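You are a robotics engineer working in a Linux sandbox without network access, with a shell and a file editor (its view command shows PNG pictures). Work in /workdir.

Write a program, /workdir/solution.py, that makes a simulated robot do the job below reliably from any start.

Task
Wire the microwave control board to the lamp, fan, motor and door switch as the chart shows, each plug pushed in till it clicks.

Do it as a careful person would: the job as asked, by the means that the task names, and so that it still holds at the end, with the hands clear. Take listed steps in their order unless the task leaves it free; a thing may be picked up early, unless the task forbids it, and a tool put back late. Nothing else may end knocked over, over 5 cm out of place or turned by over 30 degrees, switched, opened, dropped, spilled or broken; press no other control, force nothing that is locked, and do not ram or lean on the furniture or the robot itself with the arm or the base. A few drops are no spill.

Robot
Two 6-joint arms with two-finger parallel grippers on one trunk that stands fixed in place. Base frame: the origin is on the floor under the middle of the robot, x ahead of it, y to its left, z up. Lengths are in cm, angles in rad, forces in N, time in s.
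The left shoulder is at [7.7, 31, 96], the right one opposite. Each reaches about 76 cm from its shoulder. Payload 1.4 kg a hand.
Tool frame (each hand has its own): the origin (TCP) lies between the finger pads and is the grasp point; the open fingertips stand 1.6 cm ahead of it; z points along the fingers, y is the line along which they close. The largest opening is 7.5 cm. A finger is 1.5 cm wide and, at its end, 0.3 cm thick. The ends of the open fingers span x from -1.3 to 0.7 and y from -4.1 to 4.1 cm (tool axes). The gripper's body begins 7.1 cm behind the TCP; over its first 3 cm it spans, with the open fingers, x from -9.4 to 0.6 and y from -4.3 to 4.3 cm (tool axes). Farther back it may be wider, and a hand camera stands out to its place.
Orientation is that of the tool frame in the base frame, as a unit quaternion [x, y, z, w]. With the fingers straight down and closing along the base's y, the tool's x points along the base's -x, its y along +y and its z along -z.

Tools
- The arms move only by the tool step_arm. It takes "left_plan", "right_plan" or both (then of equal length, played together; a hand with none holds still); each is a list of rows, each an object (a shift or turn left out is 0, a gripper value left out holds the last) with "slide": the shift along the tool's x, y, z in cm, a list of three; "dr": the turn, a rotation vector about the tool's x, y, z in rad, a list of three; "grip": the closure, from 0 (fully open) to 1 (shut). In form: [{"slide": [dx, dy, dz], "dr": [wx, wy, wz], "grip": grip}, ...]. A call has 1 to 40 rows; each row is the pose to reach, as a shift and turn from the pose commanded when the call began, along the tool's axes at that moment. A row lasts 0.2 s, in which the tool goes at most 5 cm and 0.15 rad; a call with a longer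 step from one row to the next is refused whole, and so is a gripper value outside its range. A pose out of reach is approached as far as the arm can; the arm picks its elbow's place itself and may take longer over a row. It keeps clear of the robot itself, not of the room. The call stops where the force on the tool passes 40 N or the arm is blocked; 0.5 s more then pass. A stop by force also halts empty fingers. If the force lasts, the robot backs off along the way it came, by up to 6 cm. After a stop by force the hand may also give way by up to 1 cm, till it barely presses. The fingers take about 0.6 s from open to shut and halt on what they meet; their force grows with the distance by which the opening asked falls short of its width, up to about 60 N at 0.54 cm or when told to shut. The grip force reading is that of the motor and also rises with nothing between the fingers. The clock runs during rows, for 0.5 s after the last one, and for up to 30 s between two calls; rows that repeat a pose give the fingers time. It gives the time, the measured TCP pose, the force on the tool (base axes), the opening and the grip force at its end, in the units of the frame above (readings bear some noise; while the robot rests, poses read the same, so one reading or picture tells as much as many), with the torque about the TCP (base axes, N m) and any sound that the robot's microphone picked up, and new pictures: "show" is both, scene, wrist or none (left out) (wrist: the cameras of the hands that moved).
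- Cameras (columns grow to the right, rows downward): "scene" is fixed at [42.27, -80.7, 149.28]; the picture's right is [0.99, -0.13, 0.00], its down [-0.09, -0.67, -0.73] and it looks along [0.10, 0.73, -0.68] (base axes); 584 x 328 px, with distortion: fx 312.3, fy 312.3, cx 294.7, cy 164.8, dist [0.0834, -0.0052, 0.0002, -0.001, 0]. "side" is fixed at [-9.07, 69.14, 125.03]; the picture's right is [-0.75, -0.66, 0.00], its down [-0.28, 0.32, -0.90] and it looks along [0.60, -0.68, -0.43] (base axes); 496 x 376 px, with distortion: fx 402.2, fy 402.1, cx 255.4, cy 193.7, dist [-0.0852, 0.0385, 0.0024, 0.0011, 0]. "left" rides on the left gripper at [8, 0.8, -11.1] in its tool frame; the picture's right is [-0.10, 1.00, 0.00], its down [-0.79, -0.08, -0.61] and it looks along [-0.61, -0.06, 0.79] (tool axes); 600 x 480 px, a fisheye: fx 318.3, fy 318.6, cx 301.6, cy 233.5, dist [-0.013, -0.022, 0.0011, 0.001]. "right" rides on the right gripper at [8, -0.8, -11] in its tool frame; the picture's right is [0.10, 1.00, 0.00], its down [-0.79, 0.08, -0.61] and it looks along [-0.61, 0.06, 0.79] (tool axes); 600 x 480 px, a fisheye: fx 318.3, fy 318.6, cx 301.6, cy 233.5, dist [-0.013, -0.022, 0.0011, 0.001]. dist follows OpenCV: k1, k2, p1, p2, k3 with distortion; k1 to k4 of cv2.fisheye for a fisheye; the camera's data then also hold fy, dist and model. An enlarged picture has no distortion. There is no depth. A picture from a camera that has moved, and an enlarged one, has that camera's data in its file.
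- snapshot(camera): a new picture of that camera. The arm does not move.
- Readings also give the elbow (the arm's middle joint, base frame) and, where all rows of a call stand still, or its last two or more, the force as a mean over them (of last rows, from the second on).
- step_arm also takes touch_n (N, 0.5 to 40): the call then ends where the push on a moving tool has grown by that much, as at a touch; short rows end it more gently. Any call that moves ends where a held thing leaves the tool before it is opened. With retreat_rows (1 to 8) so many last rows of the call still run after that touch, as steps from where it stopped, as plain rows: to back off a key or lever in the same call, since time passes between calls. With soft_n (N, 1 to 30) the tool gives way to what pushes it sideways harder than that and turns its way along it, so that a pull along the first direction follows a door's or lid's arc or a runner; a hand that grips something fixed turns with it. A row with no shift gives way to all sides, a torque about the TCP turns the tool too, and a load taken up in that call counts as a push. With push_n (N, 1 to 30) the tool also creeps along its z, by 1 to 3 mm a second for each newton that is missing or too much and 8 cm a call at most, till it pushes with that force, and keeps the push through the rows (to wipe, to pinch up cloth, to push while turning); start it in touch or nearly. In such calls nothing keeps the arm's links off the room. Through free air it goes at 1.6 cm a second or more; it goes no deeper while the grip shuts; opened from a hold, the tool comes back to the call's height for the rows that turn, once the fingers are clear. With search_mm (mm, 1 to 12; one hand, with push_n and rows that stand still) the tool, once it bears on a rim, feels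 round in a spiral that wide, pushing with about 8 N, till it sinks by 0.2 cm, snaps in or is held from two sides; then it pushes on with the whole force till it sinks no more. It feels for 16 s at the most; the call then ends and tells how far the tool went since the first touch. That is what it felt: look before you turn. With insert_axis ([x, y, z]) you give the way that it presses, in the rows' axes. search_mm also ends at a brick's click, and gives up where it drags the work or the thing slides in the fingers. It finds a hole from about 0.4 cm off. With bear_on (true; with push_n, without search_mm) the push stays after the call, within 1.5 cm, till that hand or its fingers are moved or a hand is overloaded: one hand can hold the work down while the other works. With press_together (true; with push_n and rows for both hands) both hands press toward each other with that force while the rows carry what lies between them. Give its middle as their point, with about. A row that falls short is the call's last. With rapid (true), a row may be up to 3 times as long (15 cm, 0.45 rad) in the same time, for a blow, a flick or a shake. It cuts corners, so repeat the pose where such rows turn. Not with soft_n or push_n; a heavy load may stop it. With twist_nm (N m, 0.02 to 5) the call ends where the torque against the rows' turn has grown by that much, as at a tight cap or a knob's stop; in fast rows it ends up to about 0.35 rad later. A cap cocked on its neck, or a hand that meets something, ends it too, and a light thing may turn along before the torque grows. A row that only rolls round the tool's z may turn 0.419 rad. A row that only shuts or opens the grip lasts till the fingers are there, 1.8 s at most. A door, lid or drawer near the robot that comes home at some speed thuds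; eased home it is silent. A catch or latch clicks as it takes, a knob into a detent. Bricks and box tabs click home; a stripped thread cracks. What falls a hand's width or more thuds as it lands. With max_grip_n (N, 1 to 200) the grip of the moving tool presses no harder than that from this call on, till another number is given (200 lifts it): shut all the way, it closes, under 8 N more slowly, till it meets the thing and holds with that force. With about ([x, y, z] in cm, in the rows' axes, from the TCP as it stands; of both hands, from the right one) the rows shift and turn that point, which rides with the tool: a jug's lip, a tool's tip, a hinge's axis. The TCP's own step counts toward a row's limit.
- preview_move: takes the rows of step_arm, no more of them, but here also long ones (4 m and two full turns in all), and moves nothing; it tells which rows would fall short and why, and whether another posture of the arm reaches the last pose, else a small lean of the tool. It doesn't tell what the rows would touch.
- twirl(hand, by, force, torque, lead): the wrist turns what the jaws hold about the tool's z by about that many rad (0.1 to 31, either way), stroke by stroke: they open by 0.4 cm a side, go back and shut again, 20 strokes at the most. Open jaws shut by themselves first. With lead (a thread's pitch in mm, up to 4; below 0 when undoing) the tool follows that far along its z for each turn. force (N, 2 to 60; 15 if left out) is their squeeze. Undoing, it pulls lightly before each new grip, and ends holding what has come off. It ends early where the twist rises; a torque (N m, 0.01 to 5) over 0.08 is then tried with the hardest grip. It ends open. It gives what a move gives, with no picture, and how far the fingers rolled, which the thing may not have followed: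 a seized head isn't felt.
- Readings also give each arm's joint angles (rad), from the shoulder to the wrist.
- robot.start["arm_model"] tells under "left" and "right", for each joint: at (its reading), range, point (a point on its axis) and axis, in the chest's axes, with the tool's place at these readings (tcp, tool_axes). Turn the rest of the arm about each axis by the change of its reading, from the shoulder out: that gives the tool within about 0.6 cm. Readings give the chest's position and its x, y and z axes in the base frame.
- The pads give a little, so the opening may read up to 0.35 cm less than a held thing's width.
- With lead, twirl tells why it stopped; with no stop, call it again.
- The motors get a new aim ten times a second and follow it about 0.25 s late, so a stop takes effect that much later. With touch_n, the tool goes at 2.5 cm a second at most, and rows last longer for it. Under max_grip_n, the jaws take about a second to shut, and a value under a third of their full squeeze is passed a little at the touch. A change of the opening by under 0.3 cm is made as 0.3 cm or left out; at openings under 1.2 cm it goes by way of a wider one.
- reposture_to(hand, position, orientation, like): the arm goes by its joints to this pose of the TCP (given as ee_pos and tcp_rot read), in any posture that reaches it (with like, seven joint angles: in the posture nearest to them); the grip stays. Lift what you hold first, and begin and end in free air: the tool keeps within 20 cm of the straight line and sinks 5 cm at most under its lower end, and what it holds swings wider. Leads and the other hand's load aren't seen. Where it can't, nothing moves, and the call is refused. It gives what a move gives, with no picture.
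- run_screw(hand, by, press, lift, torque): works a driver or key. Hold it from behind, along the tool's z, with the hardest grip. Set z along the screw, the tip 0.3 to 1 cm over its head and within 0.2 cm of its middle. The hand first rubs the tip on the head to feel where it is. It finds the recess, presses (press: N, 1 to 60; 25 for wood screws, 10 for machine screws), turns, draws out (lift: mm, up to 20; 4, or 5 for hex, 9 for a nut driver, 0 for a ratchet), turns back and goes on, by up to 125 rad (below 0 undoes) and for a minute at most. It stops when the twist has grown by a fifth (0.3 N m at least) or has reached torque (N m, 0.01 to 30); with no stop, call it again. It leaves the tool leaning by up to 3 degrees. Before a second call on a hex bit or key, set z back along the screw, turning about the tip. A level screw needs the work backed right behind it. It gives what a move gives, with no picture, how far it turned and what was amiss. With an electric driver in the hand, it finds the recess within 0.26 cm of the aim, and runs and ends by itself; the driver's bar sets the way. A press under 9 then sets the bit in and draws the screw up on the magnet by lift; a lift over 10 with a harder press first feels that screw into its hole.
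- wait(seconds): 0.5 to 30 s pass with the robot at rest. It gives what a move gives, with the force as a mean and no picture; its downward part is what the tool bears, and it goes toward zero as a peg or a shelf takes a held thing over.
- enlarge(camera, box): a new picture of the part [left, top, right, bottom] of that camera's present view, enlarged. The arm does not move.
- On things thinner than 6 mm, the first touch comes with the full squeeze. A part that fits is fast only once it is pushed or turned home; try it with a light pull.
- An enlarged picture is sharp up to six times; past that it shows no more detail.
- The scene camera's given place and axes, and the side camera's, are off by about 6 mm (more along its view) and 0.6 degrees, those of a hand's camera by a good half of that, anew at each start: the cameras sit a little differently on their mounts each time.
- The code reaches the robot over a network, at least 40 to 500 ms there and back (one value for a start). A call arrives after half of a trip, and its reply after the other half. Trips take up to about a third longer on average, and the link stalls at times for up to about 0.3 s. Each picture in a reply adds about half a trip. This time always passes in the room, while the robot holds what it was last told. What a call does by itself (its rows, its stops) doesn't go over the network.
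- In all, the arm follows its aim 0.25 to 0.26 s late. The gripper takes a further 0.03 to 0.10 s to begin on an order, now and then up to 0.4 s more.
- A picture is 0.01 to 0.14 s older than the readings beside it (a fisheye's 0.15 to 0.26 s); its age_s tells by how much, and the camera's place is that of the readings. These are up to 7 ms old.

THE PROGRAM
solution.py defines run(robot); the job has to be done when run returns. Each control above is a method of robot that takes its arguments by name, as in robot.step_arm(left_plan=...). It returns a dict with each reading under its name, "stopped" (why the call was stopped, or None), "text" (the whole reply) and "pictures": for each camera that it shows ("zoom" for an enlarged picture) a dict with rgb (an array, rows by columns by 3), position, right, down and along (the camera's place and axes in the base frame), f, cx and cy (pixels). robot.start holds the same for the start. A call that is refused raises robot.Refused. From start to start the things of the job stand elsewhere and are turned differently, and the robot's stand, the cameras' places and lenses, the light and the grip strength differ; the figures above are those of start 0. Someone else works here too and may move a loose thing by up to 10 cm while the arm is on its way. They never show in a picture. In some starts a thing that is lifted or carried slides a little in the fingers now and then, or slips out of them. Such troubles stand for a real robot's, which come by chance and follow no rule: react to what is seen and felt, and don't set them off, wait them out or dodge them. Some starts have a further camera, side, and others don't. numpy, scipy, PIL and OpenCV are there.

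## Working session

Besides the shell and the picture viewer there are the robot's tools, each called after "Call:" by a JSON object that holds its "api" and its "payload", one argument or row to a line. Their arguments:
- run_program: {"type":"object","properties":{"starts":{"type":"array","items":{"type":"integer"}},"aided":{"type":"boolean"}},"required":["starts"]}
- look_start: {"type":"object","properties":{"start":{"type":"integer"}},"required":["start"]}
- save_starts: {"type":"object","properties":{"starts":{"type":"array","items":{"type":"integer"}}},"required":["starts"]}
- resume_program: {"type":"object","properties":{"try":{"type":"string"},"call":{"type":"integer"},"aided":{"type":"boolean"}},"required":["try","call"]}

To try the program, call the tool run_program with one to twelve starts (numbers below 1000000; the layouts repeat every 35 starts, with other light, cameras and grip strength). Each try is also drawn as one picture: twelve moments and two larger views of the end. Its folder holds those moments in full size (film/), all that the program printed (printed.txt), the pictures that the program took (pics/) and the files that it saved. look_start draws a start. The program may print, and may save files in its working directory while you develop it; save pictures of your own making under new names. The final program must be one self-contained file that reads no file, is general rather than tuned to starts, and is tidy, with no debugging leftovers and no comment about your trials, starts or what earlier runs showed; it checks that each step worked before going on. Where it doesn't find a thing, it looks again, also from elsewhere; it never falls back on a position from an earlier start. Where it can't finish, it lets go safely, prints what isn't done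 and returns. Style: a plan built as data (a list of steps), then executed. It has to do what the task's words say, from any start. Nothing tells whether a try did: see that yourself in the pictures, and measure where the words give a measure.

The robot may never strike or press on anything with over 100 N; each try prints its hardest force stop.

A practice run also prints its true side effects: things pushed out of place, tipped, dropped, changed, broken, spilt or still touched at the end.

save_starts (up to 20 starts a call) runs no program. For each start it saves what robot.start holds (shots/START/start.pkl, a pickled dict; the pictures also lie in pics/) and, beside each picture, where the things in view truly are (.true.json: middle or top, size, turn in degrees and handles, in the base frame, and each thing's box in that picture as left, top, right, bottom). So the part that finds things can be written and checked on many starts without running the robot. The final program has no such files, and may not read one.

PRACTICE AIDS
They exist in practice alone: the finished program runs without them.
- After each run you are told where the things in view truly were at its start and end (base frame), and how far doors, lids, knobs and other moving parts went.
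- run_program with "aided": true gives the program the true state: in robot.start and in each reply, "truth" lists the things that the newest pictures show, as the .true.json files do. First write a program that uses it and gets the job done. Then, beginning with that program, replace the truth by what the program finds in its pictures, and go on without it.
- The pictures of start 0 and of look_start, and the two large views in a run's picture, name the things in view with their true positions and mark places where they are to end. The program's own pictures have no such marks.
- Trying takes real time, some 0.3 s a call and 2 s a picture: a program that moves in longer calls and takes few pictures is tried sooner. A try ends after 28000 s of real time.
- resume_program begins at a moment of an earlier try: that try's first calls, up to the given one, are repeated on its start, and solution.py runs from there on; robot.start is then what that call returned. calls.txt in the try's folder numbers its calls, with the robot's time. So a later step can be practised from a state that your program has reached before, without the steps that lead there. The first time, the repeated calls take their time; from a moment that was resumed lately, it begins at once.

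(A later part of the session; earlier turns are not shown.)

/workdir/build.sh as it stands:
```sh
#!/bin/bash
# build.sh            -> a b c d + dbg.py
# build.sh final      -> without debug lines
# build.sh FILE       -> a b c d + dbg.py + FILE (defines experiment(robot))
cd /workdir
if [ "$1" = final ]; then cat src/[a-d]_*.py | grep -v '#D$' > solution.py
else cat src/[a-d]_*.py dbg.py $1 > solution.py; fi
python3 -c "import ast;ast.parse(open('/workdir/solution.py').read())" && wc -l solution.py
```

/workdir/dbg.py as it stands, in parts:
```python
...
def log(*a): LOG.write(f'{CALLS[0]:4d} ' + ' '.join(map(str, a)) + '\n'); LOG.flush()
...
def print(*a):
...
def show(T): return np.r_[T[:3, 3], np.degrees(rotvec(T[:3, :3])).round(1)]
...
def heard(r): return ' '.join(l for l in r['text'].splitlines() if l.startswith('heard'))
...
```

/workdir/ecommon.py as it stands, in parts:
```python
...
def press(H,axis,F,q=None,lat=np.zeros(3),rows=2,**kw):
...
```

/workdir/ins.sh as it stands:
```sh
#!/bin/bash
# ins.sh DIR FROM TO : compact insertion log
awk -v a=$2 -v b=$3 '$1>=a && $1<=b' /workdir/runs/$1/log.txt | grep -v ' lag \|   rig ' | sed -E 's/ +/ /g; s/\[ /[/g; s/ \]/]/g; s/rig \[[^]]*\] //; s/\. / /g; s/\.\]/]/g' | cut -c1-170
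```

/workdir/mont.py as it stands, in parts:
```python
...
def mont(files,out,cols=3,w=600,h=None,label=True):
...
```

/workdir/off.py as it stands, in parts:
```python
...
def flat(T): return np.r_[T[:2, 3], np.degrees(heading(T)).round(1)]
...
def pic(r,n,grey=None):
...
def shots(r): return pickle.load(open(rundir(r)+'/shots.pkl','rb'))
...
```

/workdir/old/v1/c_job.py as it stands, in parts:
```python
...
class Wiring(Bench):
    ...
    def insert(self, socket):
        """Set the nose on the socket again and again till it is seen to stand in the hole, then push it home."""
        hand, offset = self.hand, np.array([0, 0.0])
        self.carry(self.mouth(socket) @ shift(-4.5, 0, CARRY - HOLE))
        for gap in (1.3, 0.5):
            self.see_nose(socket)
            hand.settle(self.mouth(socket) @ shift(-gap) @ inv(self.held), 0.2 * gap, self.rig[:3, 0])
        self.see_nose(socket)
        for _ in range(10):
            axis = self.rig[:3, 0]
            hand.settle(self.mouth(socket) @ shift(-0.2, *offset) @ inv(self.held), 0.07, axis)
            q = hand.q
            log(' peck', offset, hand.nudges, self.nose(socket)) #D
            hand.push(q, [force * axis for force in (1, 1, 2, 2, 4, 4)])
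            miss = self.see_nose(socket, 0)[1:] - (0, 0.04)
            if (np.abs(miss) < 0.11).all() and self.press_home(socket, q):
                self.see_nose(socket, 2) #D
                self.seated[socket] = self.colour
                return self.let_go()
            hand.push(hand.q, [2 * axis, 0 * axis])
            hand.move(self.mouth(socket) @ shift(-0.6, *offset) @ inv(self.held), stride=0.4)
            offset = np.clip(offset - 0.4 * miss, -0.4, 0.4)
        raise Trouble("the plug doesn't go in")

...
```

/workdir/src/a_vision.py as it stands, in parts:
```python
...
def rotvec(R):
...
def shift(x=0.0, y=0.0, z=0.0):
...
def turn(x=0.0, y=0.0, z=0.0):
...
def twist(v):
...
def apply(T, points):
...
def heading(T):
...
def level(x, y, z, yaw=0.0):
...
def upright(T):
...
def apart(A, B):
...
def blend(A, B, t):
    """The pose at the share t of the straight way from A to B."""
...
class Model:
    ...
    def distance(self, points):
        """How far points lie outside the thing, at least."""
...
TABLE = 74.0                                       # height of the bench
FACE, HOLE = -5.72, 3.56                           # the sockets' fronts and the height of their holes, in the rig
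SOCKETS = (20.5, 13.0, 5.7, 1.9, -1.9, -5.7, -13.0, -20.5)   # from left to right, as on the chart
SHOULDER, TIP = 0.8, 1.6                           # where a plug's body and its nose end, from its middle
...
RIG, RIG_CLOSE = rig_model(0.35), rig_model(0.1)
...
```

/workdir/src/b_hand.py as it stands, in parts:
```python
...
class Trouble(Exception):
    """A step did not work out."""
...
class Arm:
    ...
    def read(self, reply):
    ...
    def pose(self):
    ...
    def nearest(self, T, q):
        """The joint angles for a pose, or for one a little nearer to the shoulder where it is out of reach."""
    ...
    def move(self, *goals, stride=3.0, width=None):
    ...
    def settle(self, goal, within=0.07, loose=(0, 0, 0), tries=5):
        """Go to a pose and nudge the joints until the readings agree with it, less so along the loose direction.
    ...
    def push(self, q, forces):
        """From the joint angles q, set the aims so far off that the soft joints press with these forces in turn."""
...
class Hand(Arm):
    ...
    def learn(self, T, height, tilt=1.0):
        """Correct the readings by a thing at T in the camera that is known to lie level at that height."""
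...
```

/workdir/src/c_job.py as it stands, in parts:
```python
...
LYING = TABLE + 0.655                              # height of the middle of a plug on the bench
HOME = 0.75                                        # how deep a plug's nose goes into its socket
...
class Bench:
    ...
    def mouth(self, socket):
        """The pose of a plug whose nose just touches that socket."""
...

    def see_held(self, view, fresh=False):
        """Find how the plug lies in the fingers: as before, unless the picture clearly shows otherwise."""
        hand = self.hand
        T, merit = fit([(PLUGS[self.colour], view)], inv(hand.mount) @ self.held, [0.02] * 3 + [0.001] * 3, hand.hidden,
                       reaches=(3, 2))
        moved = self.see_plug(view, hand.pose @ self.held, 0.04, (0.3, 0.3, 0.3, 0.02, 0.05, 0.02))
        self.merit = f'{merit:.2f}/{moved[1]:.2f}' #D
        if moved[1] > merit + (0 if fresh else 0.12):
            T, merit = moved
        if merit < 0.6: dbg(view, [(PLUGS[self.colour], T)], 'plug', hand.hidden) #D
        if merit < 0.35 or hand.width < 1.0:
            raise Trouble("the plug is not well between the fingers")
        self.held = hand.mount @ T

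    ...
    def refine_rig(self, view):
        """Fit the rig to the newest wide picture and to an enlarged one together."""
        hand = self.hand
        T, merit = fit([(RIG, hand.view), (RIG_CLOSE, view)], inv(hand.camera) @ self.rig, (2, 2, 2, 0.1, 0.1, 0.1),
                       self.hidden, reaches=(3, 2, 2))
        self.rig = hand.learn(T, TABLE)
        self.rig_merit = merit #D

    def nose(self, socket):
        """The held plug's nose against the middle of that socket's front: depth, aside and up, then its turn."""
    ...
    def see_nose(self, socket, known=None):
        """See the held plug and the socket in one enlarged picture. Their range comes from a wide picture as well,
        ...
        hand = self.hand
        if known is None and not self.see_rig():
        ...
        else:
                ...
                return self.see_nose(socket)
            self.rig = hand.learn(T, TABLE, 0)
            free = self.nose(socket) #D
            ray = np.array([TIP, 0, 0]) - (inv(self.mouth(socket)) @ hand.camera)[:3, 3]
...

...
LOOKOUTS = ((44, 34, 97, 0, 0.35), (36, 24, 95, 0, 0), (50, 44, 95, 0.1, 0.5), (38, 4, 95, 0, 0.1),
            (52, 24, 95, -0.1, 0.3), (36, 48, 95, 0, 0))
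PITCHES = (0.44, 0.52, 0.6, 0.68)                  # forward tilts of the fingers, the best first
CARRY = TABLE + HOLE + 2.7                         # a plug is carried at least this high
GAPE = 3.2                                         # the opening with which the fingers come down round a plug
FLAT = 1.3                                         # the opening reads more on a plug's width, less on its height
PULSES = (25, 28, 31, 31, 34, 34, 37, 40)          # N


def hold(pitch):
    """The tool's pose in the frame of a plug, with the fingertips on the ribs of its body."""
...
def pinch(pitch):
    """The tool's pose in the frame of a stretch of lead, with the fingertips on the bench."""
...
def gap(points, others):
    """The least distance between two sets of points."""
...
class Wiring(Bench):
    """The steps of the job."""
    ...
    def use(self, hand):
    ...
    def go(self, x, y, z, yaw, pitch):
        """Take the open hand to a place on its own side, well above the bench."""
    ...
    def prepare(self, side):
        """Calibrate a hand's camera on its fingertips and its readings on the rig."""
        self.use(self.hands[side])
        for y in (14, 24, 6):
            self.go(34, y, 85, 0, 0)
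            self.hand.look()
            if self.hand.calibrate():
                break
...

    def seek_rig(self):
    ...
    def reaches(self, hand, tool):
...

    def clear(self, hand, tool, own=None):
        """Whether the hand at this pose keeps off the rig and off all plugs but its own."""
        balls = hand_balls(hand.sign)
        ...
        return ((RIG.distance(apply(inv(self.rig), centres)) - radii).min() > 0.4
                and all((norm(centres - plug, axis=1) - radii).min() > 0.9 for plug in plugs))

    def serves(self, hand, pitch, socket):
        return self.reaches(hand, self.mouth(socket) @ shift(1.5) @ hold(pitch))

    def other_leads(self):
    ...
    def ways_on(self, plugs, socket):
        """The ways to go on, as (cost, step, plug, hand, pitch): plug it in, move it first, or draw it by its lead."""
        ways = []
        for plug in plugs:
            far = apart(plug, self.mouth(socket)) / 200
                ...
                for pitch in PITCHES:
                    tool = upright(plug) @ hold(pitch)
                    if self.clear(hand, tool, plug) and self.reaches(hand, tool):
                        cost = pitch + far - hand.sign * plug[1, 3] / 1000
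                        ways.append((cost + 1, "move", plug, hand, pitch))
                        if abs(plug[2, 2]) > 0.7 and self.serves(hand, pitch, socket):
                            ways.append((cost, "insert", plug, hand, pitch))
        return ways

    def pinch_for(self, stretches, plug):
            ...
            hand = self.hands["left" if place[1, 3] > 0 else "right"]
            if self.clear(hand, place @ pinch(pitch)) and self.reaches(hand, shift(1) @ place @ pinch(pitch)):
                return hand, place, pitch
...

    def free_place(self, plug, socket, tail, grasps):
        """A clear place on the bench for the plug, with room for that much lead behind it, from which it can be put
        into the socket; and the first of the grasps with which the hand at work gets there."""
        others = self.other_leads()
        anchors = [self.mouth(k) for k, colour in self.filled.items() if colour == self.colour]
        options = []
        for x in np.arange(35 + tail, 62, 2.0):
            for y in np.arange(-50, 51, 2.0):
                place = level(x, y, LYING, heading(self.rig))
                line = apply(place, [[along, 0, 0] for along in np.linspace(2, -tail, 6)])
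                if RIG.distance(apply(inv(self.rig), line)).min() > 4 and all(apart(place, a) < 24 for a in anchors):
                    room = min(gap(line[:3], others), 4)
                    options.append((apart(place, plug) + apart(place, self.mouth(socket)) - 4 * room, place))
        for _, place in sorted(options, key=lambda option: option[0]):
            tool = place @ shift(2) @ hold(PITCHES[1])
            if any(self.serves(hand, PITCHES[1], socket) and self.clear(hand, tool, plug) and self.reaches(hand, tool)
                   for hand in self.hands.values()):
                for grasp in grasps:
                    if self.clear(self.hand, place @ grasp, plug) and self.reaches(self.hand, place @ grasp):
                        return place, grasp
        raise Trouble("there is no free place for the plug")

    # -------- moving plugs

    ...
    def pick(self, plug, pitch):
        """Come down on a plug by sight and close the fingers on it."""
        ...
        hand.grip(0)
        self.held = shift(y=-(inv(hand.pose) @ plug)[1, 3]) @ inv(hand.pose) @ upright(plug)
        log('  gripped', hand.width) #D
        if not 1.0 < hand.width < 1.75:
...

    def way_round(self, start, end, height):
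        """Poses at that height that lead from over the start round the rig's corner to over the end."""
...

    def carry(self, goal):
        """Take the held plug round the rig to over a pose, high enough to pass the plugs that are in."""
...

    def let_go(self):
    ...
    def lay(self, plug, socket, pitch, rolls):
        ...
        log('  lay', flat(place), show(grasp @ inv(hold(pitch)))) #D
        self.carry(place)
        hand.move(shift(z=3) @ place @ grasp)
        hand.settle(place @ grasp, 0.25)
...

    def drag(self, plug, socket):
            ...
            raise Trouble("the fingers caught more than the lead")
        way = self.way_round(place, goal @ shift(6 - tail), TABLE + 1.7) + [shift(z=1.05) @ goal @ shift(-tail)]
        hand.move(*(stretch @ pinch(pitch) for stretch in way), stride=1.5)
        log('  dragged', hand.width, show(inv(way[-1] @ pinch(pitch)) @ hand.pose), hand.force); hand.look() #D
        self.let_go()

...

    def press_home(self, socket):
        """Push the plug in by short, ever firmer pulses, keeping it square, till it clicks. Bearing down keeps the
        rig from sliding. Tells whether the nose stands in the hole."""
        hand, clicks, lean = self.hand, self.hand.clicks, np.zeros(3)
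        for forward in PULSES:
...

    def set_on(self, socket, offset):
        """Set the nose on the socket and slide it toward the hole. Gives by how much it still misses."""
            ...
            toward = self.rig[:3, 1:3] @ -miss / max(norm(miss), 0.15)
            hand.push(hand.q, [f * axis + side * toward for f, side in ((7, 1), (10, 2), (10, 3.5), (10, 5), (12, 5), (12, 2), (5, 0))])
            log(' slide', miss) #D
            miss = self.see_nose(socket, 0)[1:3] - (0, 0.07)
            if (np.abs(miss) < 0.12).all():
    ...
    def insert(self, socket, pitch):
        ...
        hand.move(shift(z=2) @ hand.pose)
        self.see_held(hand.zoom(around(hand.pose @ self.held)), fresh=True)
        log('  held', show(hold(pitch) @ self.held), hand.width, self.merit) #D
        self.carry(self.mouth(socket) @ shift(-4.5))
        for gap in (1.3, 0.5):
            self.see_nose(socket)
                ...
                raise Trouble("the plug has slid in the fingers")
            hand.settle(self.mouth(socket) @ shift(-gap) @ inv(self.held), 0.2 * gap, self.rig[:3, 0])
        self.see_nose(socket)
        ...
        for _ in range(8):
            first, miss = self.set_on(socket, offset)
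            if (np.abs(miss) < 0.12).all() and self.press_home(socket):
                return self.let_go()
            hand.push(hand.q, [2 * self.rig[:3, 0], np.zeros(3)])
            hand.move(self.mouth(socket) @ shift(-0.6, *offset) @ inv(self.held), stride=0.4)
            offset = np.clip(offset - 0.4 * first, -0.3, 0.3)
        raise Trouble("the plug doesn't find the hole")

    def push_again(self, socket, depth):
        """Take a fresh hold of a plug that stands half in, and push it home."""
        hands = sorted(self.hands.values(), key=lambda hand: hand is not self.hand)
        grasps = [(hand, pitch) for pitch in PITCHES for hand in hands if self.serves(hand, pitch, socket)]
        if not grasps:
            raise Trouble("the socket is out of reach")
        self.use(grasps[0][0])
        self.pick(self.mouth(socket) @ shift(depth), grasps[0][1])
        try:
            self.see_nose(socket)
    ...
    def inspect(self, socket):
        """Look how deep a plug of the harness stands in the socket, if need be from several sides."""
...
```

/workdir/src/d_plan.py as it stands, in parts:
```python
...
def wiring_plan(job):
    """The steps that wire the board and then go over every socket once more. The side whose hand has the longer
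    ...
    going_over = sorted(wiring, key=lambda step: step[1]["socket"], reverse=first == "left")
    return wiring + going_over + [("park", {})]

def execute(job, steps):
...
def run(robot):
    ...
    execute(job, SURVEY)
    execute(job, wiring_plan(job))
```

```bash
cd /workdir && python3 - <<'E'
p='src/c_job.py'; s=open(p).read()
def rep(a,b):
    global s
    assert s.count(a)==1,(s.count(a),a)
    s=s.replace(a,b)
rep('def see_held(self, view, fresh=False):','def see_held(self, view):')
rep('if moved[1] > merit + (0 if fresh else 0.12):','if moved[1] > merit + 0.12:')
rep(', fresh=True)',')')
rep('''            self.rig = hand.learn(T, TABLE, 0)
            free''','''            self.rig = hand.learn(T, TABLE)
            free''')
rep('''        self.held = shift(y=-(inv(hand.pose) @ plug)[1, 3]) @ inv(hand.pose) @ upright(plug)
''','''        slope = np.arcsin(plug[2, 0]) if abs(plug[2, 0]) > 0.12 else 0
        self.held = inv(hold(pitch)) @ shift(miss[0, 3], 0, miss[2, 3]) @ turn(y=rotvec(miss[:3, :3])[1] - slope)
''')
rep('''    def serves(self, hand, pitch, socket):
        return self.reaches(hand, self.mouth(socket) @ shift(1.5) @ hold(pitch))
''','''    def servers(self, socket):
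        """The hands and pitches with which a plug can be put into that socket, the best first."""
        hands = sorted(self.hands.values(), key=lambda hand: -hand.sign * self.mouth(socket)[1, 3])
        servers = [(hand, pitch) for pitch in PITCHES for hand in hands
                   if self.reaches(hand, self.mouth(socket) @ shift(1.5) @ hold(pitch))]
        if not servers:
            raise Trouble("the socket is out of reach")
        return servers
''')
rep('''        ways = []
        for plug in plugs:''','''        ways, servers = [], self.servers(socket)
        for plug in plugs:''')
rep('and self.serves(hand, pitch, socket):\n                            ways','and (hand, pitch) in servers:\n                            ways')
rep('''        others = self.other_leads()
        anchors''','''        others, servers = self.other_leads(), self.servers(socket)
        anchors''')
rep('''            tool = place @ shift(2) @ hold(PITCHES[1])
            if any(self.serves(hand, PITCHES[1], socket) and self.clear(hand, tool, plug) and self.reaches(hand, tool)
                   for hand in self.hands.values()):
                for grasp in grasps:
                    if self.clear(self.hand, place @ grasp, plug) and self.reaches(self.hand, place @ grasp):
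                        return place, grasp
''','''            if any(self.suits(hand, place @ shift(2) @ hold(pitch), plug) for hand, pitch in servers[:3]):
                for grasp in grasps:
                    if self.suits(self.hand, place @ grasp, plug):
                        return place, grasp
''')
rep('''    def clear(self, hand, tool, own=None):
        """Whether the hand at this pose keeps off the rig and off all plugs but its own."""''','''    def suits(self, hand, tool, own=None):
        """Whether the hand reaches this pose and there keeps off the rig and off all plugs but its own."""''')
rep('''for plug in plugs))

    def servers''','''for plug in plugs) and self.reaches(hand, tool))

    def servers''')
rep('''                    tool = upright(plug) @ hold(pitch)
                    if self.clear(hand, tool, plug) and self.reaches(hand, tool):''','''                    if self.suits(hand, upright(plug) @ hold(pitch), plug):''')
rep('if self.clear(hand, place @ pinch(pitch)) and self.reaches(hand, shift(1) @ place @ pinch(pitch)):','if self.suits(hand, place @ pinch(pitch)) and self.reaches(hand, shift(1) @ place @ pinch(pitch)):')
rep('''        hands = sorted(self.hands.values(), key=lambda hand: hand is not self.hand)
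        grasps = [(hand, pitch) for pitch in PITCHES for hand in hands if self.serves(hand, pitch, socket)]
        if not grasps:
            raise Trouble("the socket is out of reach")
        self.use(grasps[0][0])
        self.pick(self.mouth(socket) @ shift(depth), grasps[0][1])
''','''        hand, pitch = self.servers(socket)[0]
        if hand is not self.hand:
            self.use(hand)
            depth = self.inspect(socket) or depth
        self.pick(self.mouth(socket) @ shift(depth), pitch)
''')
rep('''        for gap in (1.3, 0.5):''','''        for short in (1.3, 0.5):''')
rep('shift(-gap) @ inv(self.held), 0.2 * gap,','shift(-short) @ inv(self.held), 0.2 * short,')
rep('''        self.use(self.hands[side])
        self.go(*LOOKOUTS[0])
''','''        self.use(self.hands[side])
        if self.rig is None:
            self.seek_rig()
        self.go(*LOOKOUTS[0])
''')
# a click during any push counts
rep('''    def press_home(self, socket):''','''    def press(self, socket, q, forces):
        """Push on the held plug with these forces in turn. Tells whether it clicked."""
        clicks = self.hand.clicks
        self.hand.push(q, forces)
        if self.hand.clicks > clicks:
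            self.clicked.add(socket)
        return self.hand.clicks > clicks

    def press_home(self, socket):''')
rep('''        hand, clicks, lean = self.hand, self.hand.clicks, np.zeros(3)''','''        hand, lean = self.hand, np.zeros(3)''')
rep('''            reply = \\
            hand.push(hand.nearest(square @ inv(self.held), hand.q), [0.6 * force, force, force, 0.6 * force, 6 * self.rig[:3, 0]])
            log('  pulse', forward, np.degrees(lean).round(1), reply['stopped'] or '', heard(reply), show(twist(self.nose(socket)))) #D
            if hand.clicks > clicks:
                self.clicked.add(socket)
                return True
''','''            forces = [0.6 * force, force, force, 0.6 * force, 6 * self.rig[:3, 0]]
            clicked = self.press(socket, hand.nearest(square @ inv(self.held), hand.q), forces)
            log('  pulse', forward, np.degrees(lean).round(1), hand.reply['stopped'] or '', heard(hand.reply), show(twist(self.nose(socket)))) #D
            if clicked:
                return True
''')
rep('''            hand.push(hand.q, [f * axis + side * toward for f, side in ((7, 1), (10, 2), (10, 3.5), (10, 5), (12, 5), (12, 2), (5, 0))])
            log(' slide', miss) #D
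''','''            if self.press(socket, hand.q, [forward * axis + sideways * toward for forward, sideways in SLIDE]):
                break
            log(' slide', miss, self.nose(socket)[:3]) #D
''')
rep('''PULSES = (25, 28, 31, 31, 34, 34, 37, 40)          # N
''','''SLIDE = ((7, 1), (10, 2), (10, 3.5), (10, 5), (12, 5), (12, 2), (5, 0))   # N, forward and toward the hole
PULSES = (25, 28, 31, 31, 34, 34, 37, 40)          # N
''')
rep('''            if (np.abs(miss) < 0.12).all() and self.press_home(socket):''','''            if socket in self.clicked or (np.abs(miss) < 0.12).all() and self.press_home(socket):''')
open(p,'w').write(s)
p='src/d_plan.py'; s=open(p).read()
rep('''    execute(job, wiring_plan(job))''','''    if job.rig is None:
        print("not done: the rig wasn't found, so nothing is wired")
    else:
        execute(job, wiring_plan(job))
    execute(job, [("park", {})])''')
rep('''wiring + going_over + [("park", {})]''','wiring + going_over')
open(p,'w').write(s)
E
cat > x2.py <<'E'
MAXCALLS[0] = 130
E
./build.sh x2.py
```

```text
1348 solution.py
```

Call:
{"api": "run_program", "payload": {
  "starts": [34,11],
  "aided": true
}}

```text
start 34: the program ran to its end; ended at 150 s after 131 calls; force stops 0; side effects: hn green lead b is still touched; picture: runs/022_start34/film.png
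truly, at the start (base frame, cm): yellow harness lead middle [58.6, 26.0, 74.2]; yellow harness plug middle [68.7, 29.6, 74.6], turned -83.0 degrees; yellow harness plug middle [69.3, 24.9, 74.6], turned -83.0 degrees; blue harness lead middle [35.1, 47.3, 74.2]; blue harness plug middle [45.8, 48.4, 74.6], turned -97.0 degrees; blue harness plug middle [45.2, 43.7, 74.6], turned -97.0 degrees; red harness lead middle [43.9, -38.5, 74.2]; red harness plug middle [53.6, -33.9, 74.6], turned -78.0 degrees; red harness plug middle [54.6, -38.5, 74.6], turned -78.0 degrees; green harness lead middle [53.5, -29.1, 74.2]; green harness plug middle [62.6, -24.1, 74.6], turned -66.0 degrees; green harness plug middle [64.5, -28.5, 74.6], turned -66.0 degrees; test rig middle [53.4, 2.9, 77.7], turned -82.0 degrees
truly, at the end (base frame, cm): yellow harness lead middle [58.6, 26.0, 74.2]; yellow harness plug middle [68.7, 29.6, 74.6], turned -83.0 degrees; yellow harness plug middle [69.3, 24.9, 74.6], turned -83.0 degrees; blue harness lead middle [35.1, 47.3, 74.2]; blue harness plug middle [45.8, 48.4, 74.6], turned -97.0 degrees; blue harness plug middle [45.2, 43.7, 74.6], turned -97.0 degrees; red harness lead middle [43.9, -38.5, 74.2]; red harness plug middle [53.6, -33.9, 74.6], turned -78.0 degrees; red harness plug middle [54.6, -38.5, 74.6], turned -78.0 degrees; green harness lead middle [41.0, -13.0, 76.1]; green harness plug middle [49.9, -18.3, 77.6], turned -82.0 degrees; green harness plug middle [47.8, -3.7, 77.6], turned -83.0 degrees; test rig middle [53.5, 2.9, 77.7], turned -82.0 degrees; wiring chart middle [79.2, -1.6, 87.3], turned -89.0 degrees
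aborted
in 1 calls 131 troubles 0

start 11: the program ran to its end; ended at 181 s after 131 calls; force stops 0; side effects: none; picture: runs/022_start11/film.png
truly, at the start (base frame, cm): yellow harness lead middle [46.3, 32.1, 74.2]; yellow harness plug middle [56.6, 35.1, 74.6], turned -87.0 degrees; yellow harness plug middle [56.9, 30.3, 74.6], turned -87.0 degrees; blue harness lead middle [63.6, 41.8, 74.2]; blue harness plug middle [73.8, 45.3, 74.6], turned -84.0 degrees; blue harness plug middle [74.3, 40.5, 74.6], turned -84.0 degrees; red harness lead middle [54.4, -38.2, 74.2]; red harness plug middle [65.0, -36.8, 74.6], turned -96.0 degrees; red harness plug middle [64.6, -41.6, 74.6], turned -96.0 degrees; green harness lead middle [42.4, -24.5, 74.2]; green harness plug middle [53.0, -26.3, 74.6], turned -112.0 degrees; green harness plug middle [51.2, -30.8, 74.6], turned -113.0 degrees; test rig middle [52.8, 1.0, 77.6], turned -99.0 degrees
truly, at the end (base frame, cm): yellow harness lead middle [46.3, 32.1, 74.2]; yellow harness plug middle [56.6, 35.1, 74.6], turned -87.0 degrees; yellow harness plug middle [56.9, 30.3, 74.6], turned -87.0 degrees; blue harness lead middle [63.6, 41.8, 74.2]; blue harness plug middle [73.8, 45.3, 74.6], turned -84.0 degrees; blue harness plug middle [74.3, 40.5, 74.6], turned -84.0 degrees; red harness lead middle [54.4, -38.2, 74.2]; red harness plug middle [65.0, -36.8, 74.6], turned -96.0 degrees; red harness plug middle [64.6, -41.6, 74.6], turned -96.0 degrees; green harness lead middle [39.6, -17.5, 76.6]; green harness plug middle [44.4, -18.8, 77.6], turned -97.0 degrees; green harness plug middle [47.8, -25.7, 74.9], turned -4.0 degrees; test rig middle [53.5, 0.8, 77.6], turned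 -97.0 degrees
aborted
in 1 calls 131 troubles 0
```

```bash
cd /workdir; ./ins.sh 022_start34 15 131 | grep -v ' down\| spot'; echo;  ./ins.sh 022_start11 15 131 | grep -v ' down\| spot'
```

```text
 15 ==== connect {'colour': 'green', 'socket': 7, 'side': 'right'} 20 cpu 4 13:22:32
 20 take insert right [62.74 -23.37 25.6] [0.2 1.1] 0.44
 38 gripped 1.4
 40 held [-0.1 0.02 0.06 -0 0.6 -0] 1.4 0.93/1.00
 43 nose None [-4.97 -0.5 2.59 -1.6 0.6 0.1] -4.97 0.77 0.81/0.97 held [-0.14 0.09 1.7] TRUE [-4.74 -0.63 2.64]
 46 nose None [-1.47 0.36 -0.08 -0 -0.1 0.5] -1.47 0.78 0.91/0.86 held [-0.14 0.09 1.7] TRUE [-1.37 0.31 -0.06]
 51 nose None [-0.5 -0.08 -0.13 0.2 0 -0.1] -0.5 0.8 0.99/1.00 held [-0.14 0.09 1.6] TRUE [-0.43 -0.12 -0.06]
 54 peck [0 0] 2 [-0.19 -0.03 0.03]
 56 nose 0 [0 -0.02 0.01 0 -0.3 0.1] -0.05 0.75 0.99/1.00 held [-0.14 0.09 1.6] TRUE [-0.02 -0.08 0.14]
 57 slide [-0.02 -0.03] [0.1 -0.13 0.06]
 58 nose 0 [0 -0.03 0.01 -0 0.2 0.2] -0.01 0.75 1.00/1.00 held [-0.14 0.09 1.6] TRUE [-0.11 -0.07 0.04]
 59 pulse 25 [0 -0.1 -0.1] heard: snap [0.88 -0.07 0.04 -0.1 -1.3 0.1]
 65 socket 7 0.74 -0.01 painted 1.0 merit 0.77 0.77 TRUE [0.79 -0.09 0.04]
 65 ==== connect {'colour': 'green', 'socket': 5, 'side': 'right'} 75 cpu 6 13:23:49
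 68 take insert right [64.77 -27.85 6.3] [-0.1 1] 0.44
 82 gripped 1.4
 84 held [0.07 0 0.14 -0 0.2 -0] 1.38 0.89/0.99
 87 nose None [-4.99 -0.91 2.72 -0.2 -0.4 0.6] -4.99 0.85 0.86/0.89 held [0.09 0.13 0.2] TRUE [-5.03 -0.95 2.84]
 90 nose None [-1.63 0.21 -0.18 -0.2 0.1 0.1] -1.63 0.81 0.99/0.99 held [0.12 0.12 0.3] TRUE [-1.73 0.21 -0.06]
 96 nose None [-0.36 -0.04 -0.05 -0.5 -0.1 0] -0.36 0.8 1.00/1.00 held [0.14 0.11 0.3] TRUE [-0.46 -0.07 0.04]
 102 peck [0 0] 4 [-0.34 -0.07 0.02]
 104 nose 0 [-0 -0.14 0.15 0 0.2 0] 0.15 0.87 0.99/0.99 held [0.15 0.1 0.3] TRUE [0.04 -0.14 0.24]
 105 slide [-0.14 0.11] [0.05 -0.18 0.2]
 106 nose 0 [0 -0.15 0.15 0.1 0.2 0.2] 0.18 0.87 0.99/0.96 held [0.15 0.1 0.4] TRUE [0.04 -0.14 0.24]
 107 slide [-0.15 0.08] [0.03 -0.15 0.13]
 108 nose 0 [0 -0.14 0.15 0.1 0.2 0.1] 0.17 0.87 0.99/0.97 held [0.15 0.1 0.4] TRUE [0.04 -0.14 0.24]
 113 peck [0.06 -0.05] 2 [-0.31 0.04 -0.05]
 115 nose 0 [0 -0.34 0.02 -0.2 -0.3 -0.6] 0.1 0.87 1.00/0.99 held [0.16 0.09 0.4] TRUE [-0.09 -0.33 0.14]
 116 slide [-0.34 -0.02] [0.11 -0.19 0.15]
 117 nose 0 [0 -0.13 0.13 0.4 -0.2 -0.6] 0.18 0.87 1.00/0.97 held [0.16 0.09 0.4] TRUE [0.04 -0.14 0.24]
 118 slide [-0.13 0.06] [0 -0.11 0.14]
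 119 nose 0 [0 -0.14 0.13 0.5 -0.2 -0.6] 0.16 0.87 1.00/0.99 held [0.16 0.09 0.4] TRUE [0.04 -0.14 0.24]
 126 peck [0.19 -0.04] 4 [-0.26 0.19 -0.08]
 128 nose 0 [0 -0.15 0 -0.6 -0.5 -0] 0.1 0.87 1.00/1.00 held [0.16 0.09 0.4] TRUE [-0.06 -0.13 0.14]
 129 slide [-0.15 -0.04] [0.08 -0.12 0.07]
 130 nose 0 [0 -0.1 0.04 -0.3 -0.5 -0.2] 0.18 0.86 1.00/1.00 held [0.16 0.09 0.5] TRUE [0.04 -0.14 0.14]
 131 pulse 25 [0.1 0.2 0.1] heard: snap [0.78 -0.06 0.03 0.4 -0.9 -0.5]
 131 END {7: 'green'} 150 cpu 8 13:25:31

 15 ==== connect {'colour': 'green', 'socket': 7, 'side': 'right'} 22 cpu 4 13:22:35
 20 take insert right [53.31 -25.96 -21.7] [-0.3 1] 0.44
 29 gripped 1.4
 31 held [0.03 0.03 0.13 -0.1 0.8 -0.4] 1.4 0.33/0.90
 34 nose None [-4.88 0.46 2.38 -0.2 -0.8 0.1] -4.88 0.81 0.88/0.87 held [0.03 0.14 0.8] TRUE [-4.79 0.46 2.44]
 37 nose None [-1.74 0.15 -0.07 -0.3 0.9 -0.2] -1.74 0.79 0.97/0.97 held [0.03 0.13 0.8] TRUE [-1.59 0.05 -0.06]
 41 nose None [-0.37 -0.02 -0.07 0 0.1 -0.2] -0.37 0.75 0.77/0.76 held [0.03 0.13 0.8] TRUE [-0.16 -0.02 -0.06]
 43 peck [0 0] 1 [-0.19 0.04 -0.05]
 45 nose 0 [-0 0.05 0.03 -0.1 0 -0.1] 0.09 0.65 0.79/0.80 held [0.04 0.12 0.8] TRUE [0.04 0.01 0.04]
 46 slide [0.05 -0.01] [0.5 -0.24 0.26]
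 47 nose 0 [-0 -0.21 0.15 0 0.7 -0.7] 0.18 0.58 0.82/0.82 held [0.04 0.13 0.9] TRUE [-0.08 -0.13 0.24]
 48 slide [-0.21 0.08] [0.05 -0.23 0.18]
 49 nose 0 [0 -0.17 0.31 0.2 0.6 -0.5] 0.16 0.58 0.83/0.84 held [0.05 0.12 0.9] TRUE [-0.08 -0.13 0.24]
 54 peck [-0.02 0.01] 2 [-0.24 -0.04 -0.02]
 56 nose 0 [0 -0.08 -0.02 0 0.2 -0.3] -0.19 0.63 0.81/0.81 held [0.04 0.12 0.9] TRUE [-0.11 0.07 0.04]
 57 slide [-0.08 -0.06] [0.38 -0.27 0.08]
 58 nose 0 [-0 -0.14 0.1 0.2 0.4 -0.4] 0.13 0.61 0.72/0.63 held [0.05 0.12 0.9] TRUE [0.22 -0.09 0.14]
 59 slide [-0.14 0.03] [0.11 -0.12 0.14]
 60 nose 0 [0 -0.15 0.22 0.3 0.2 -0.6] 0.23 0.6 0.75/0.78 held [0.05 0.11 0.9] TRUE [0.22 -0.09 0.14]
 64 peck [0.01 0.03] 1 [-0.28 0.08 0.01]
 66 nose 0 [-0 -0.06 -0.02 0 0 -0.2] 0.15 0.52 0.61/0.61 held [0.05 0.12 0.9] TRUE [0.1 -0 -0.06]
 67 slide [-0.06 -0.06] [0.5 -0.17 0.18]
 68 nose 0 [-0 -0.1 0.28 0.2 -0.1 -0.5] 0.25 0.51 0.62/0.62 held [0.05 0.12 0.9] TRUE [-0.03 -0.05 0.14]
 69 slide [-0.1 0.21] [0.02 -0.13 0.28]
 70 nose 0 [0 -0.1 0.29 0.1 -0 -0.5] 0.23 0.52 0.60/0.61 held [0.05 0.12 0.9] TRUE [-0.03 -0.05 0.14]
 78 peck [0.04 0.06] 4 [-0.18 0.02 -0.01]
 80 nose 0 [0 0.01 0.06 -0.2 -0.4 -0.2] 0.23 0.43 0.72/0.74 held [0.05 0.12 0.9] TRUE [-0.04 0.05 -0.06]
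 81 slide [0.01 0.02] [0.14 -0.06 0.11]
 82 nose 0 [-0 -0.1 0.11 -0 -0.2 -0.4] 0.32 0.43 0.71/0.71 held [0.05 0.11 1] TRUE [-0.03 -0.05 -0.06]
 83 pulse 25 [0 0.1 0.2] [0.35 -0.09 0.05 0 -0.2 -0.6]
 84 nose 2 [0.48 -0.04 0 0 -0.2 -0.5] 0.63 0.44 0.42/0.42 held [0.05 0.11 1] TRUE [0.37 -0 -0.06]
 85 pulse 28 [0 0.2 0.5] heard: snap [0.86 -0.01 0.04 -0 -0 -0.1]
 91 socket 7 0.76 0.01 painted 1.0 merit 0.69 0.75 TRUE [0.68 -0.06 -0.06]
 91 ==== connect {'colour': 'green', 'socket': 5, 'side': 'right'} 112 cpu 8 13:24:51
 94 take move right [50.7 -28.11 -50.2] [89 0.1] 0.44
 102 gripped 1.19
 102 lay [50 -28 -6.6] [0 0 0.63 55 0 0]
 111 take move right [50.3 -26.78 -47.2] [88.8 0.1] 0.52
 124 gripped 1.2
 124 lay [48 -26 -6.4] [0 0 0.63 55 0 0]
 131 END {7: 'green'} 181 cpu 12 13:26:06
```

```bash
cd /workdir && ls runs/022_start11/pics | tr '\n' ' '; ls runs/022_start11/film; python3 - <<'E'
exec(open('off.py').read())
from mont import mont
r='/workdir/runs/022_start11'
print(sorted(shots(r)))
ims=[]
for n in (93,94,110,111):
    v=pic(r,n); im=v.rgb[:,:,::-1].copy(); cv2.putText(im,str(n),(5,18),0,0.6,(0,255,255),2); ims.append(im)
fs=sorted(glob.glob(r+'/film/*.png'))
ims+= [cv2.imread(f) for f in fs[-2:]]
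mont(ims,'m.png',3,520)
E
```

```text
000_left.json 000_left.png 000_right.json 000_right.png 000_scene.json 000_scene.png 000_side.json 000_side.png 002_right.json 002_right.png 003_zoom.json 003_zoom.png 006_right.json 006_right.png 008_right.json 008_right.png 012_left.json 012_left.png 013_zoom.json 013_zoom.png 015_left.json 015_left.png 018_left.json 018_left.png 022_right.json 022_right.png 023_zoom.json 023_zoom.png 024_zoom.json 024_zoom.png 028_zoom.json 028_zoom.png 030_zoom.json 030_zoom.png 034_zoom.json 034_zoom.png 037_zoom.json 037_zoom.png 040_right.json 040_right.png 041_zoom.json 041_zoom.png 043_right.json 043_right.png 044_zoom.json 044_zoom.png 048_right.json 048_right.png 049_zoom.json 049_zoom.png 053_zoom.json 053_zoom.png 056_zoom.json 056_zoom.png 058_zoom.json 058_zoom.png 067_zoom.json 067_zoom.png 069_zoom.json 069_zoom.png 071_zoom.json 071_zoom.png 079_zoom.json 079_zoom.png 081_zoom.json 081_zoom.png 084_zoom.json 084_zoom.png 096_zoom.json 096_zoom.png 098_zoom.json 098_zoom.png 100_zoom.json 100_zoom.png 108_right.json 108_right.png 109_zoom.json 109_zoom.png 111_right.json 111_right.png 112_zoom.json 112_zoom.png 116_zoom.json 116_zoom.png 118_zoom.json 118_zoom.png 120_zoom.json 120_zoom.png 132_right.json 132_right.png 133_zoom.json 133_zoom.png 136_zoom.json 136_zoom.png 139_zoom.json 139_zoom.png 141_zoom.json 141_zoom.png 146_zoom.json 146_zoom.png 00_0s.png
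01_14s.png
02_33s.png
03_47s.png
04_59s.png
05_75s.png
06_87s.png
07_105s.png
08_120s.png
09_135s.png
10_167s.png
11_181s.png
[2, 3, 5, 7, 10, 11, 13, 15, 18, 19, 20, 23, 25, 28, 31, 33, 34, 36, 37, 40, 41, 45, 47, 49, 56, 58, 60, 66, 68, 70, 80, 82, 84, 90, 91, 93, 94, 97, 99, 101, 110, 111, 114, 116, 118, 123]
```

View /workdir/m.png

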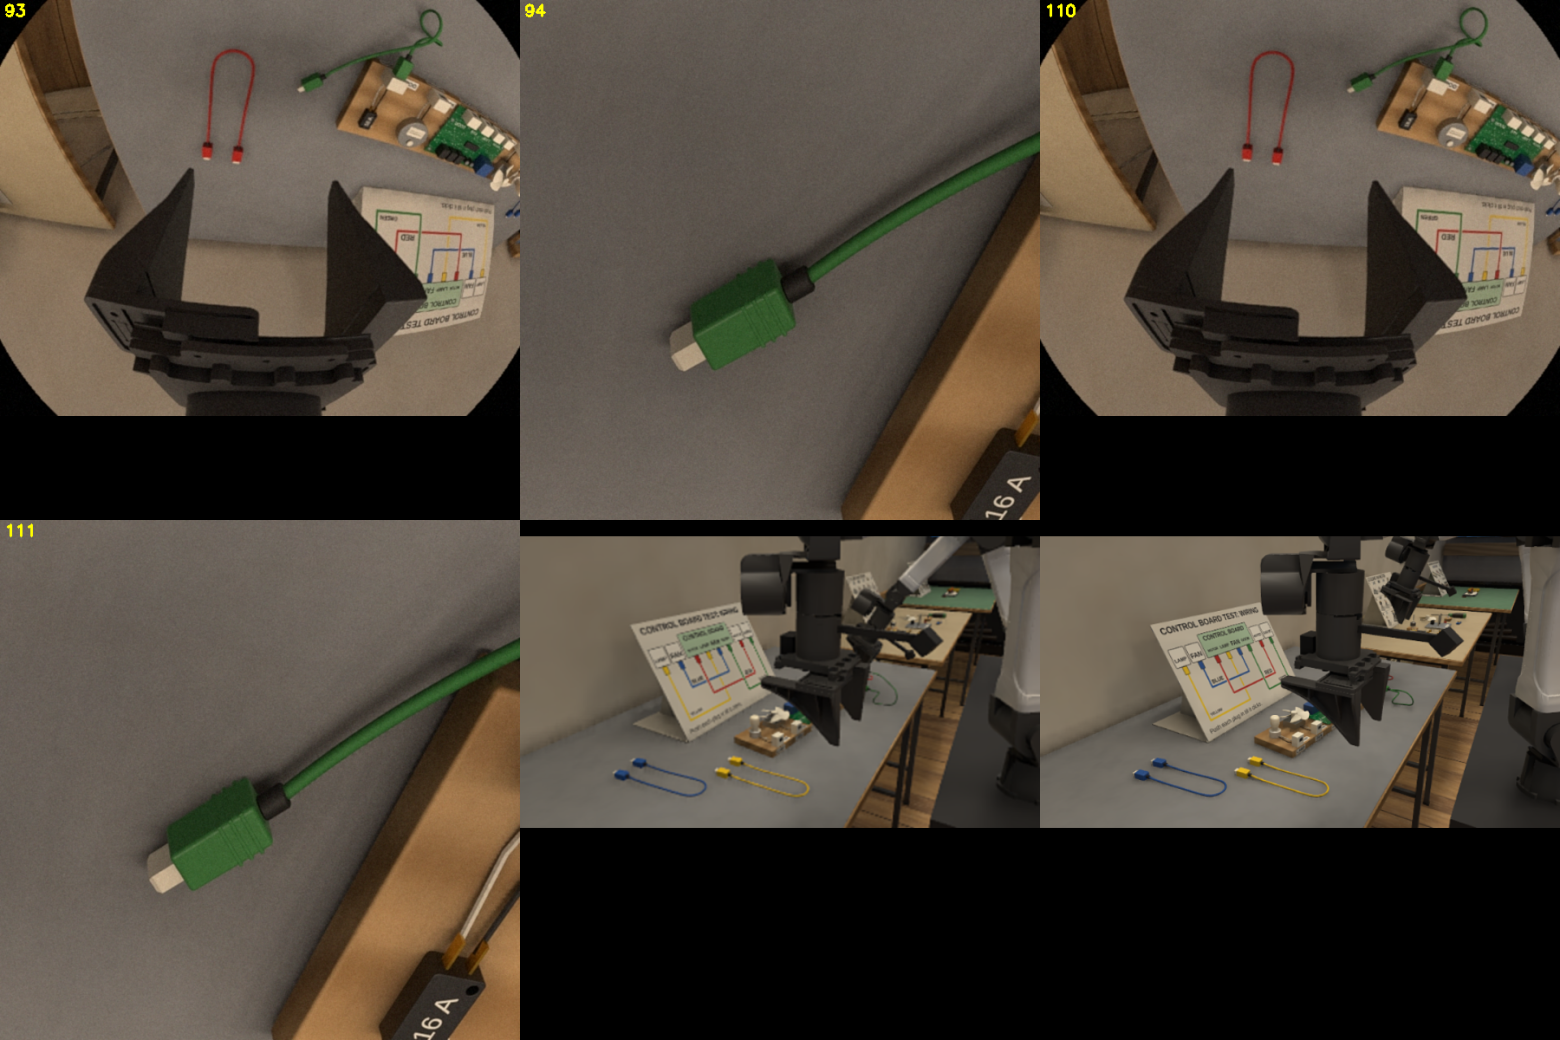

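```bash
cd /workdir && cat > ed.py <<'E'
class Ed:
    def __init__(s,p): s.p=p; s.s=open(p).read()
    def rep(s,a,b):
        assert s.s.count(a)==1,(s.s.count(a),a)
        s.s=s.s.replace(a,b)
    def func(s,name,new,indent='    '):
        import re
        m=re.search(r'^'+indent+r'def '+name+r'\(.*?(?=^'+indent+r'(def |# ---|@)|^\S|\Z)',s.s,re.S|re.M)
        assert m,name
        tail=m.group(0)[len(m.group(0).rstrip('\n')):]
        s.s=s.s[:m.start()]+(new.strip('\n')+tail if new else '')+s.s[m.end():]
    def save(s): open(s.p,'w').write(s.s)
E
python3 - <<'E'
from ed import Ed
e=Ed('src/c_job.py')
e.rep('''SLIDE = ((7, 1), (10, 2), (10, 3.5), (10, 5), (12, 5), (12, 2), (5, 0))   # N, forward and toward the hole
''','')
e.rep('''CARRY = TABLE + HOLE + 2.7                         # a plug is carried at least this high
''','''LOW, HIGH = TABLE + 2.8, TABLE + 6.3               # a plug is carried over loose plugs, or over those that are in
''')
e.func('press','')
e.func('set_on','')
e.func('press_home','''
    def press_home(self, socket):
        """Push the plug in by short, ever firmer pulses, keeping it square, till it clicks. Bearing down keeps the
        rig from sliding. Tells whether the nose stands in the hole."""
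        hand, clicks, lean = self.hand, self.hand.clicks, np.zeros(3)
        for forward in PULSES:
            depth, aside, up, *slant = self.nose(socket)
            lean = np.clip(lean - 0.5 * np.array(slant), -0.06, 0.06)
            square = self.mouth(socket) @ shift(TIP + depth) @ turn(*lean) @ shift(-TIP)
            force = forward * self.rig[:3, :3] @ (1, -aside, -0.35 - abs(SOCKETS[socket]) / 70 - up)
            hand.push(hand.nearest(square @ inv(self.held), hand.q), [0.6 * force, force, force, 0.6 * force, 6 * self.rig[:3, 0]])
            log('  pulse', forward, np.degrees(lean).round(1), hand.reply['stopped'] or '', heard(hand.reply), show(twist(self.nose(socket)))) #D
            if hand.clicks > clicks:
                self.clicked.add(socket)
                return True
            depth, aside = self.see_nose(socket, 2)[:2]
            if not -0.2 < depth < HOME + 0.35 or abs(aside) > 0.25:
                return False
        return True
''')
e.rep('''            first, miss = self.set_on(socket, offset)
            if socket in self.clicked or (np.abs(miss) < 0.12).all() and self.press_home(socket):
                return self.let_go()
            hand.push(hand.q, [2 * self.rig[:3, 0], np.zeros(3)])
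            hand.move(self.mouth(socket) @ shift(-0.6, *offset) @ inv(self.held), stride=0.4)
            offset = np.clip(offset - 0.4 * first, -0.3, 0.3)
''','''            axis = self.rig[:3, 0]
            hand.settle(self.mouth(socket) @ shift(-0.2, *offset) @ inv(self.held), 0.07, axis)
            log(' peck', offset, hand.nudges, self.nose(socket)[:3]) #D
            hand.push(hand.q, [force * axis for force in (1, 1, 2, 2, 4, 4)])
            miss = self.see_nose(socket, 0)[1:3] - (0, 0.04)
            if norm(miss) < 0.27 and self.press_home(socket):
                return self.let_go()
            hand.push(hand.q, [2 * axis, 0 * axis])
            hand.move(self.mouth(socket) @ shift(-0.6, *offset) @ inv(self.held), stride=0.4)
            offset = np.clip(offset - 0.5 * miss, -0.3, 0.3)
''')
e.func('way_round','''
    def way_round(self, start, end):
        """Poses on the bench that lead from the start closely round the rig's corners to the end."""
        (x, y, _), (to_x, to_y, _) = apply(inv(self.rig), [start[:3, 3], end[:3, 3]])
        out = np.sign(y) * 26.5
        corners = [(9, out)] if x > 9 and abs(y) < 26 else []
        if x > FACE - 4 and abs(np.interp(FACE - 4, (to_x, x), (to_y, y))) < 26.5 and to_x < FACE - 3:
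            corners += [(FACE - 4, out)]
        return [level(*T[:2, 3], LYING, heading(T)) for T in (start, *(self.rig @ shift(*c) for c in corners), end)]
''')
e.func('carry','''
    def carry(self, goal, extra=0.0):
        """Take the held plug round the rig to over a pose. It goes low, which keeps the harness flat, unless there
        are plugs to pass. With its other end in, it goes high, so that the lead sweeps nothing along."""
        hand = self.hand
        start, *way = self.way_round(hand.pose @ self.held, goal)
        ends = sorted(apply(inv(self.rig), [start[:3, 3], goal[:3, 3]])[:, 1])
        second = self.colour in self.filled.values()
        height = HIGH if second or any(ends[0] - 5 < SOCKETS[k] < ends[1] + 5 for k in self.filled) else LOW
        rising = blend(start, way[0], 0.3 if second or len(way) == 1 else 0.6)
        stops = [(start, LOW), *((T, height + 4 * second) for T in (rising, *way)), (goal, max(height, goal[2, 3] + 0.8))]
        hand.move(*(shift(z=z - T[2, 3]) @ T @ inv(self.held) for T, z in stops))
''')
e.rep('def carry(self, goal, extra=0.0):','def carry(self, goal):')
e.rep('''        way = self.way_round(place, goal @ shift(6 - tail), TABLE + 1.7) + [shift(z=1.05) @ goal @ shift(-tail)]
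        hand.move(*(stretch @ pinch(pitch) for stretch in way), stride=1.5)
''','''        way = [shift(z=1.05) @ T for T in (*self.way_round(place, goal @ shift(6 - tail)), goal @ shift(-tail))]
        hand.move(*(stretch @ pinch(pitch) for stretch in way), stride=1.5)
''')
e.func('free_place','''
    def free_place(self, plug, socket, tail, grasps):
        """A clear place on the bench for the plug, with room for that much lead behind it, from which it can be put
        into the socket; and the first of the grasps with which the hand at work gets there. Where the other end is
        in, the place stretches the lead, so that it has no loop to twist the plug."""
        others, servers = self.other_leads(), self.servers(socket)
        anchors = [self.mouth(k) for k, colour in self.filled.items() if colour == self.colour]
        options = []
        for x in np.arange(35 + tail, 62, 2.0):
            for y in np.arange(-50, 51, 2.0):
                place = level(x, y, LYING, heading(self.rig))
                line = apply(place, [[along, 0, 0] for along in np.linspace(2, -tail, 6)])
                if RIG.distance(apply(inv(self.rig), line)).min() > 4 and all(apart(place, a) < 24 for a in anchors):
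                    cost = apart(place, plug) + apart(place, self.mouth(socket)) - 4 * min(gap(line[:3], others), 4)
                    options.append((cost + sum(3 * abs(apart(place, a) - 21) for a in anchors), place))
        places = [place for _, place in sorted(options, key=lambda option: option[0])]
        for grasp in grasps:
            for place in places:
                if (self.suits(self.hand, place @ grasp, plug)
                        and any(self.suits(hand, place @ shift(2) @ hold(pitch), plug) for hand, pitch in servers[:3])):
                    return place, grasp
        raise Trouble("there is no free place for the plug")
''')
e.rep('''        self.carry(place)
        hand.move(shift(z=3) @ place @ grasp)''','''        self.carry(place)
        hand.move(shift(z=2.5) @ place @ grasp)''')
e.save()
E
./build.sh; sed -n '/def way_round/,/def let_go/p' src/c_job.py
```

```text
1328 solution.py
    def way_round(self, start, end):
        """Poses on the bench that lead from the start closely round the rig's corners to the end."""
        (x, y, _), (to_x, to_y, _) = apply(inv(self.rig), [start[:3, 3], end[:3, 3]])
        out = np.sign(y) * 26.5
        corners = [(9, out)] if x > 9 and abs(y) < 26 else []
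        if x > FACE - 4 and abs(np.interp(FACE - 4, (to_x, x), (to_y, y))) < 26.5 and to_x < FACE - 3:
            corners += [(FACE - 4, out)]
        return [level(*T[:2, 3], LYING, heading(T)) for T in (start, *(self.rig @ shift(*c) for c in corners), end)]

    def carry(self, goal):
        """Take the held plug round the rig to over a pose. It goes low, which keeps the harness flat, unless there
        are plugs to pass. With its other end in, it goes high, so that the lead sweeps nothing along."""
        hand = self.hand
        start, *way = self.way_round(hand.pose @ self.held, goal)
        ends = sorted(apply(inv(self.rig), [start[:3, 3], goal[:3, 3]])[:, 1])
        second = self.colour in self.filled.values()
        height = HIGH if second or any(ends[0] - 5 < SOCKETS[k] < ends[1] + 5 for k in self.filled) else LOW
        rising = blend(start, way[0], 0.3 if second or len(way) == 1 else 0.6)
        stops = [(start, LOW), *((T, height + 4 * second) for T in (rising, *way)), (goal, max(height, goal[2, 3] + 0.8))]
        hand.move(*(shift(z=z - T[2, 3]) @ T @ inv(self.held) for T, z in stops))

    def let_go(self):
```

```bash
cd /workdir && python3 - <<'E'
from ed import Ed
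e=Ed('src/c_job.py')
e.func('way_round','''
    def way_round(self, start, end):
        """Poses on the bench that lead from the start closely round the rig's corners to the end."""
        ends = apply(inv(self.rig), [start[:3, 3], end[:3, 3]])[:, :2]
        out = 26.5 * np.sign(max(ends[:, 1], key=abs))
        front, back = (FACE - 4, out), (9, out)

        def cost(corners):
            points = np.array([ends[0], *corners, ends[1]])
            x, y = np.linspace(points[:-1], points[1:], 30).T
            inside = np.min([x - front[0], back[0] - x, abs(out) - np.abs(y)], axis=0).clip(0)
            return norm(np.diff(points, axis=0), axis=1) @ (1 + 20 * inside.mean(axis=1))

        corners = [self.rig @ shift(*corner) for corner in min([(), (front,), (back,), (back, front)], key=cost)]
        return [level(*T[:2, 3], LYING, heading(T)) for T in (start, *corners, end)]
''')
e.save()
exec(open('off.py').read())
j=Wiring.__new__(Wiring); j.rig=level(0,0,74)
for a,b in (((4,-27),(-11.8,-20.5)),((19,15),(-11.8,20.5)),((-8,-15),(-11.8,-5.7)),((-12,-15),(0,-32)),((3,-40),(-11.8,-20.5)),((11,-25),(-11.8,-13)),((-13,-30),(-11.8,5.7))):
    print(a,[flat(T)[:2] for T in j.way_round(level(*a,74),level(*b,74))[1:]])
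E
./build.sh
```

```text
(4, -27) [array([ -9.72, -26.5 ]), array([-11.8, -20.5])]
(19, 15) [array([ 9. , 26.5]), array([-9.72, 26.5 ]), array([-11.8,  20.5])]
(-8, -15) [array([-11.8,  -5.7])]
(-12, -15) [array([ -9.72, -26.5 ]), array([  0., -32.])]
(3, -40) [array([ -9.72, -26.5 ]), array([-11.8, -20.5])]
(11, -25) [array([  9. , -26.5]), array([ -9.72, -26.5 ]), array([-11.8, -13. ])]
(-13, -30) [array([-11.8,   5.7])]
1334 solution.py
```

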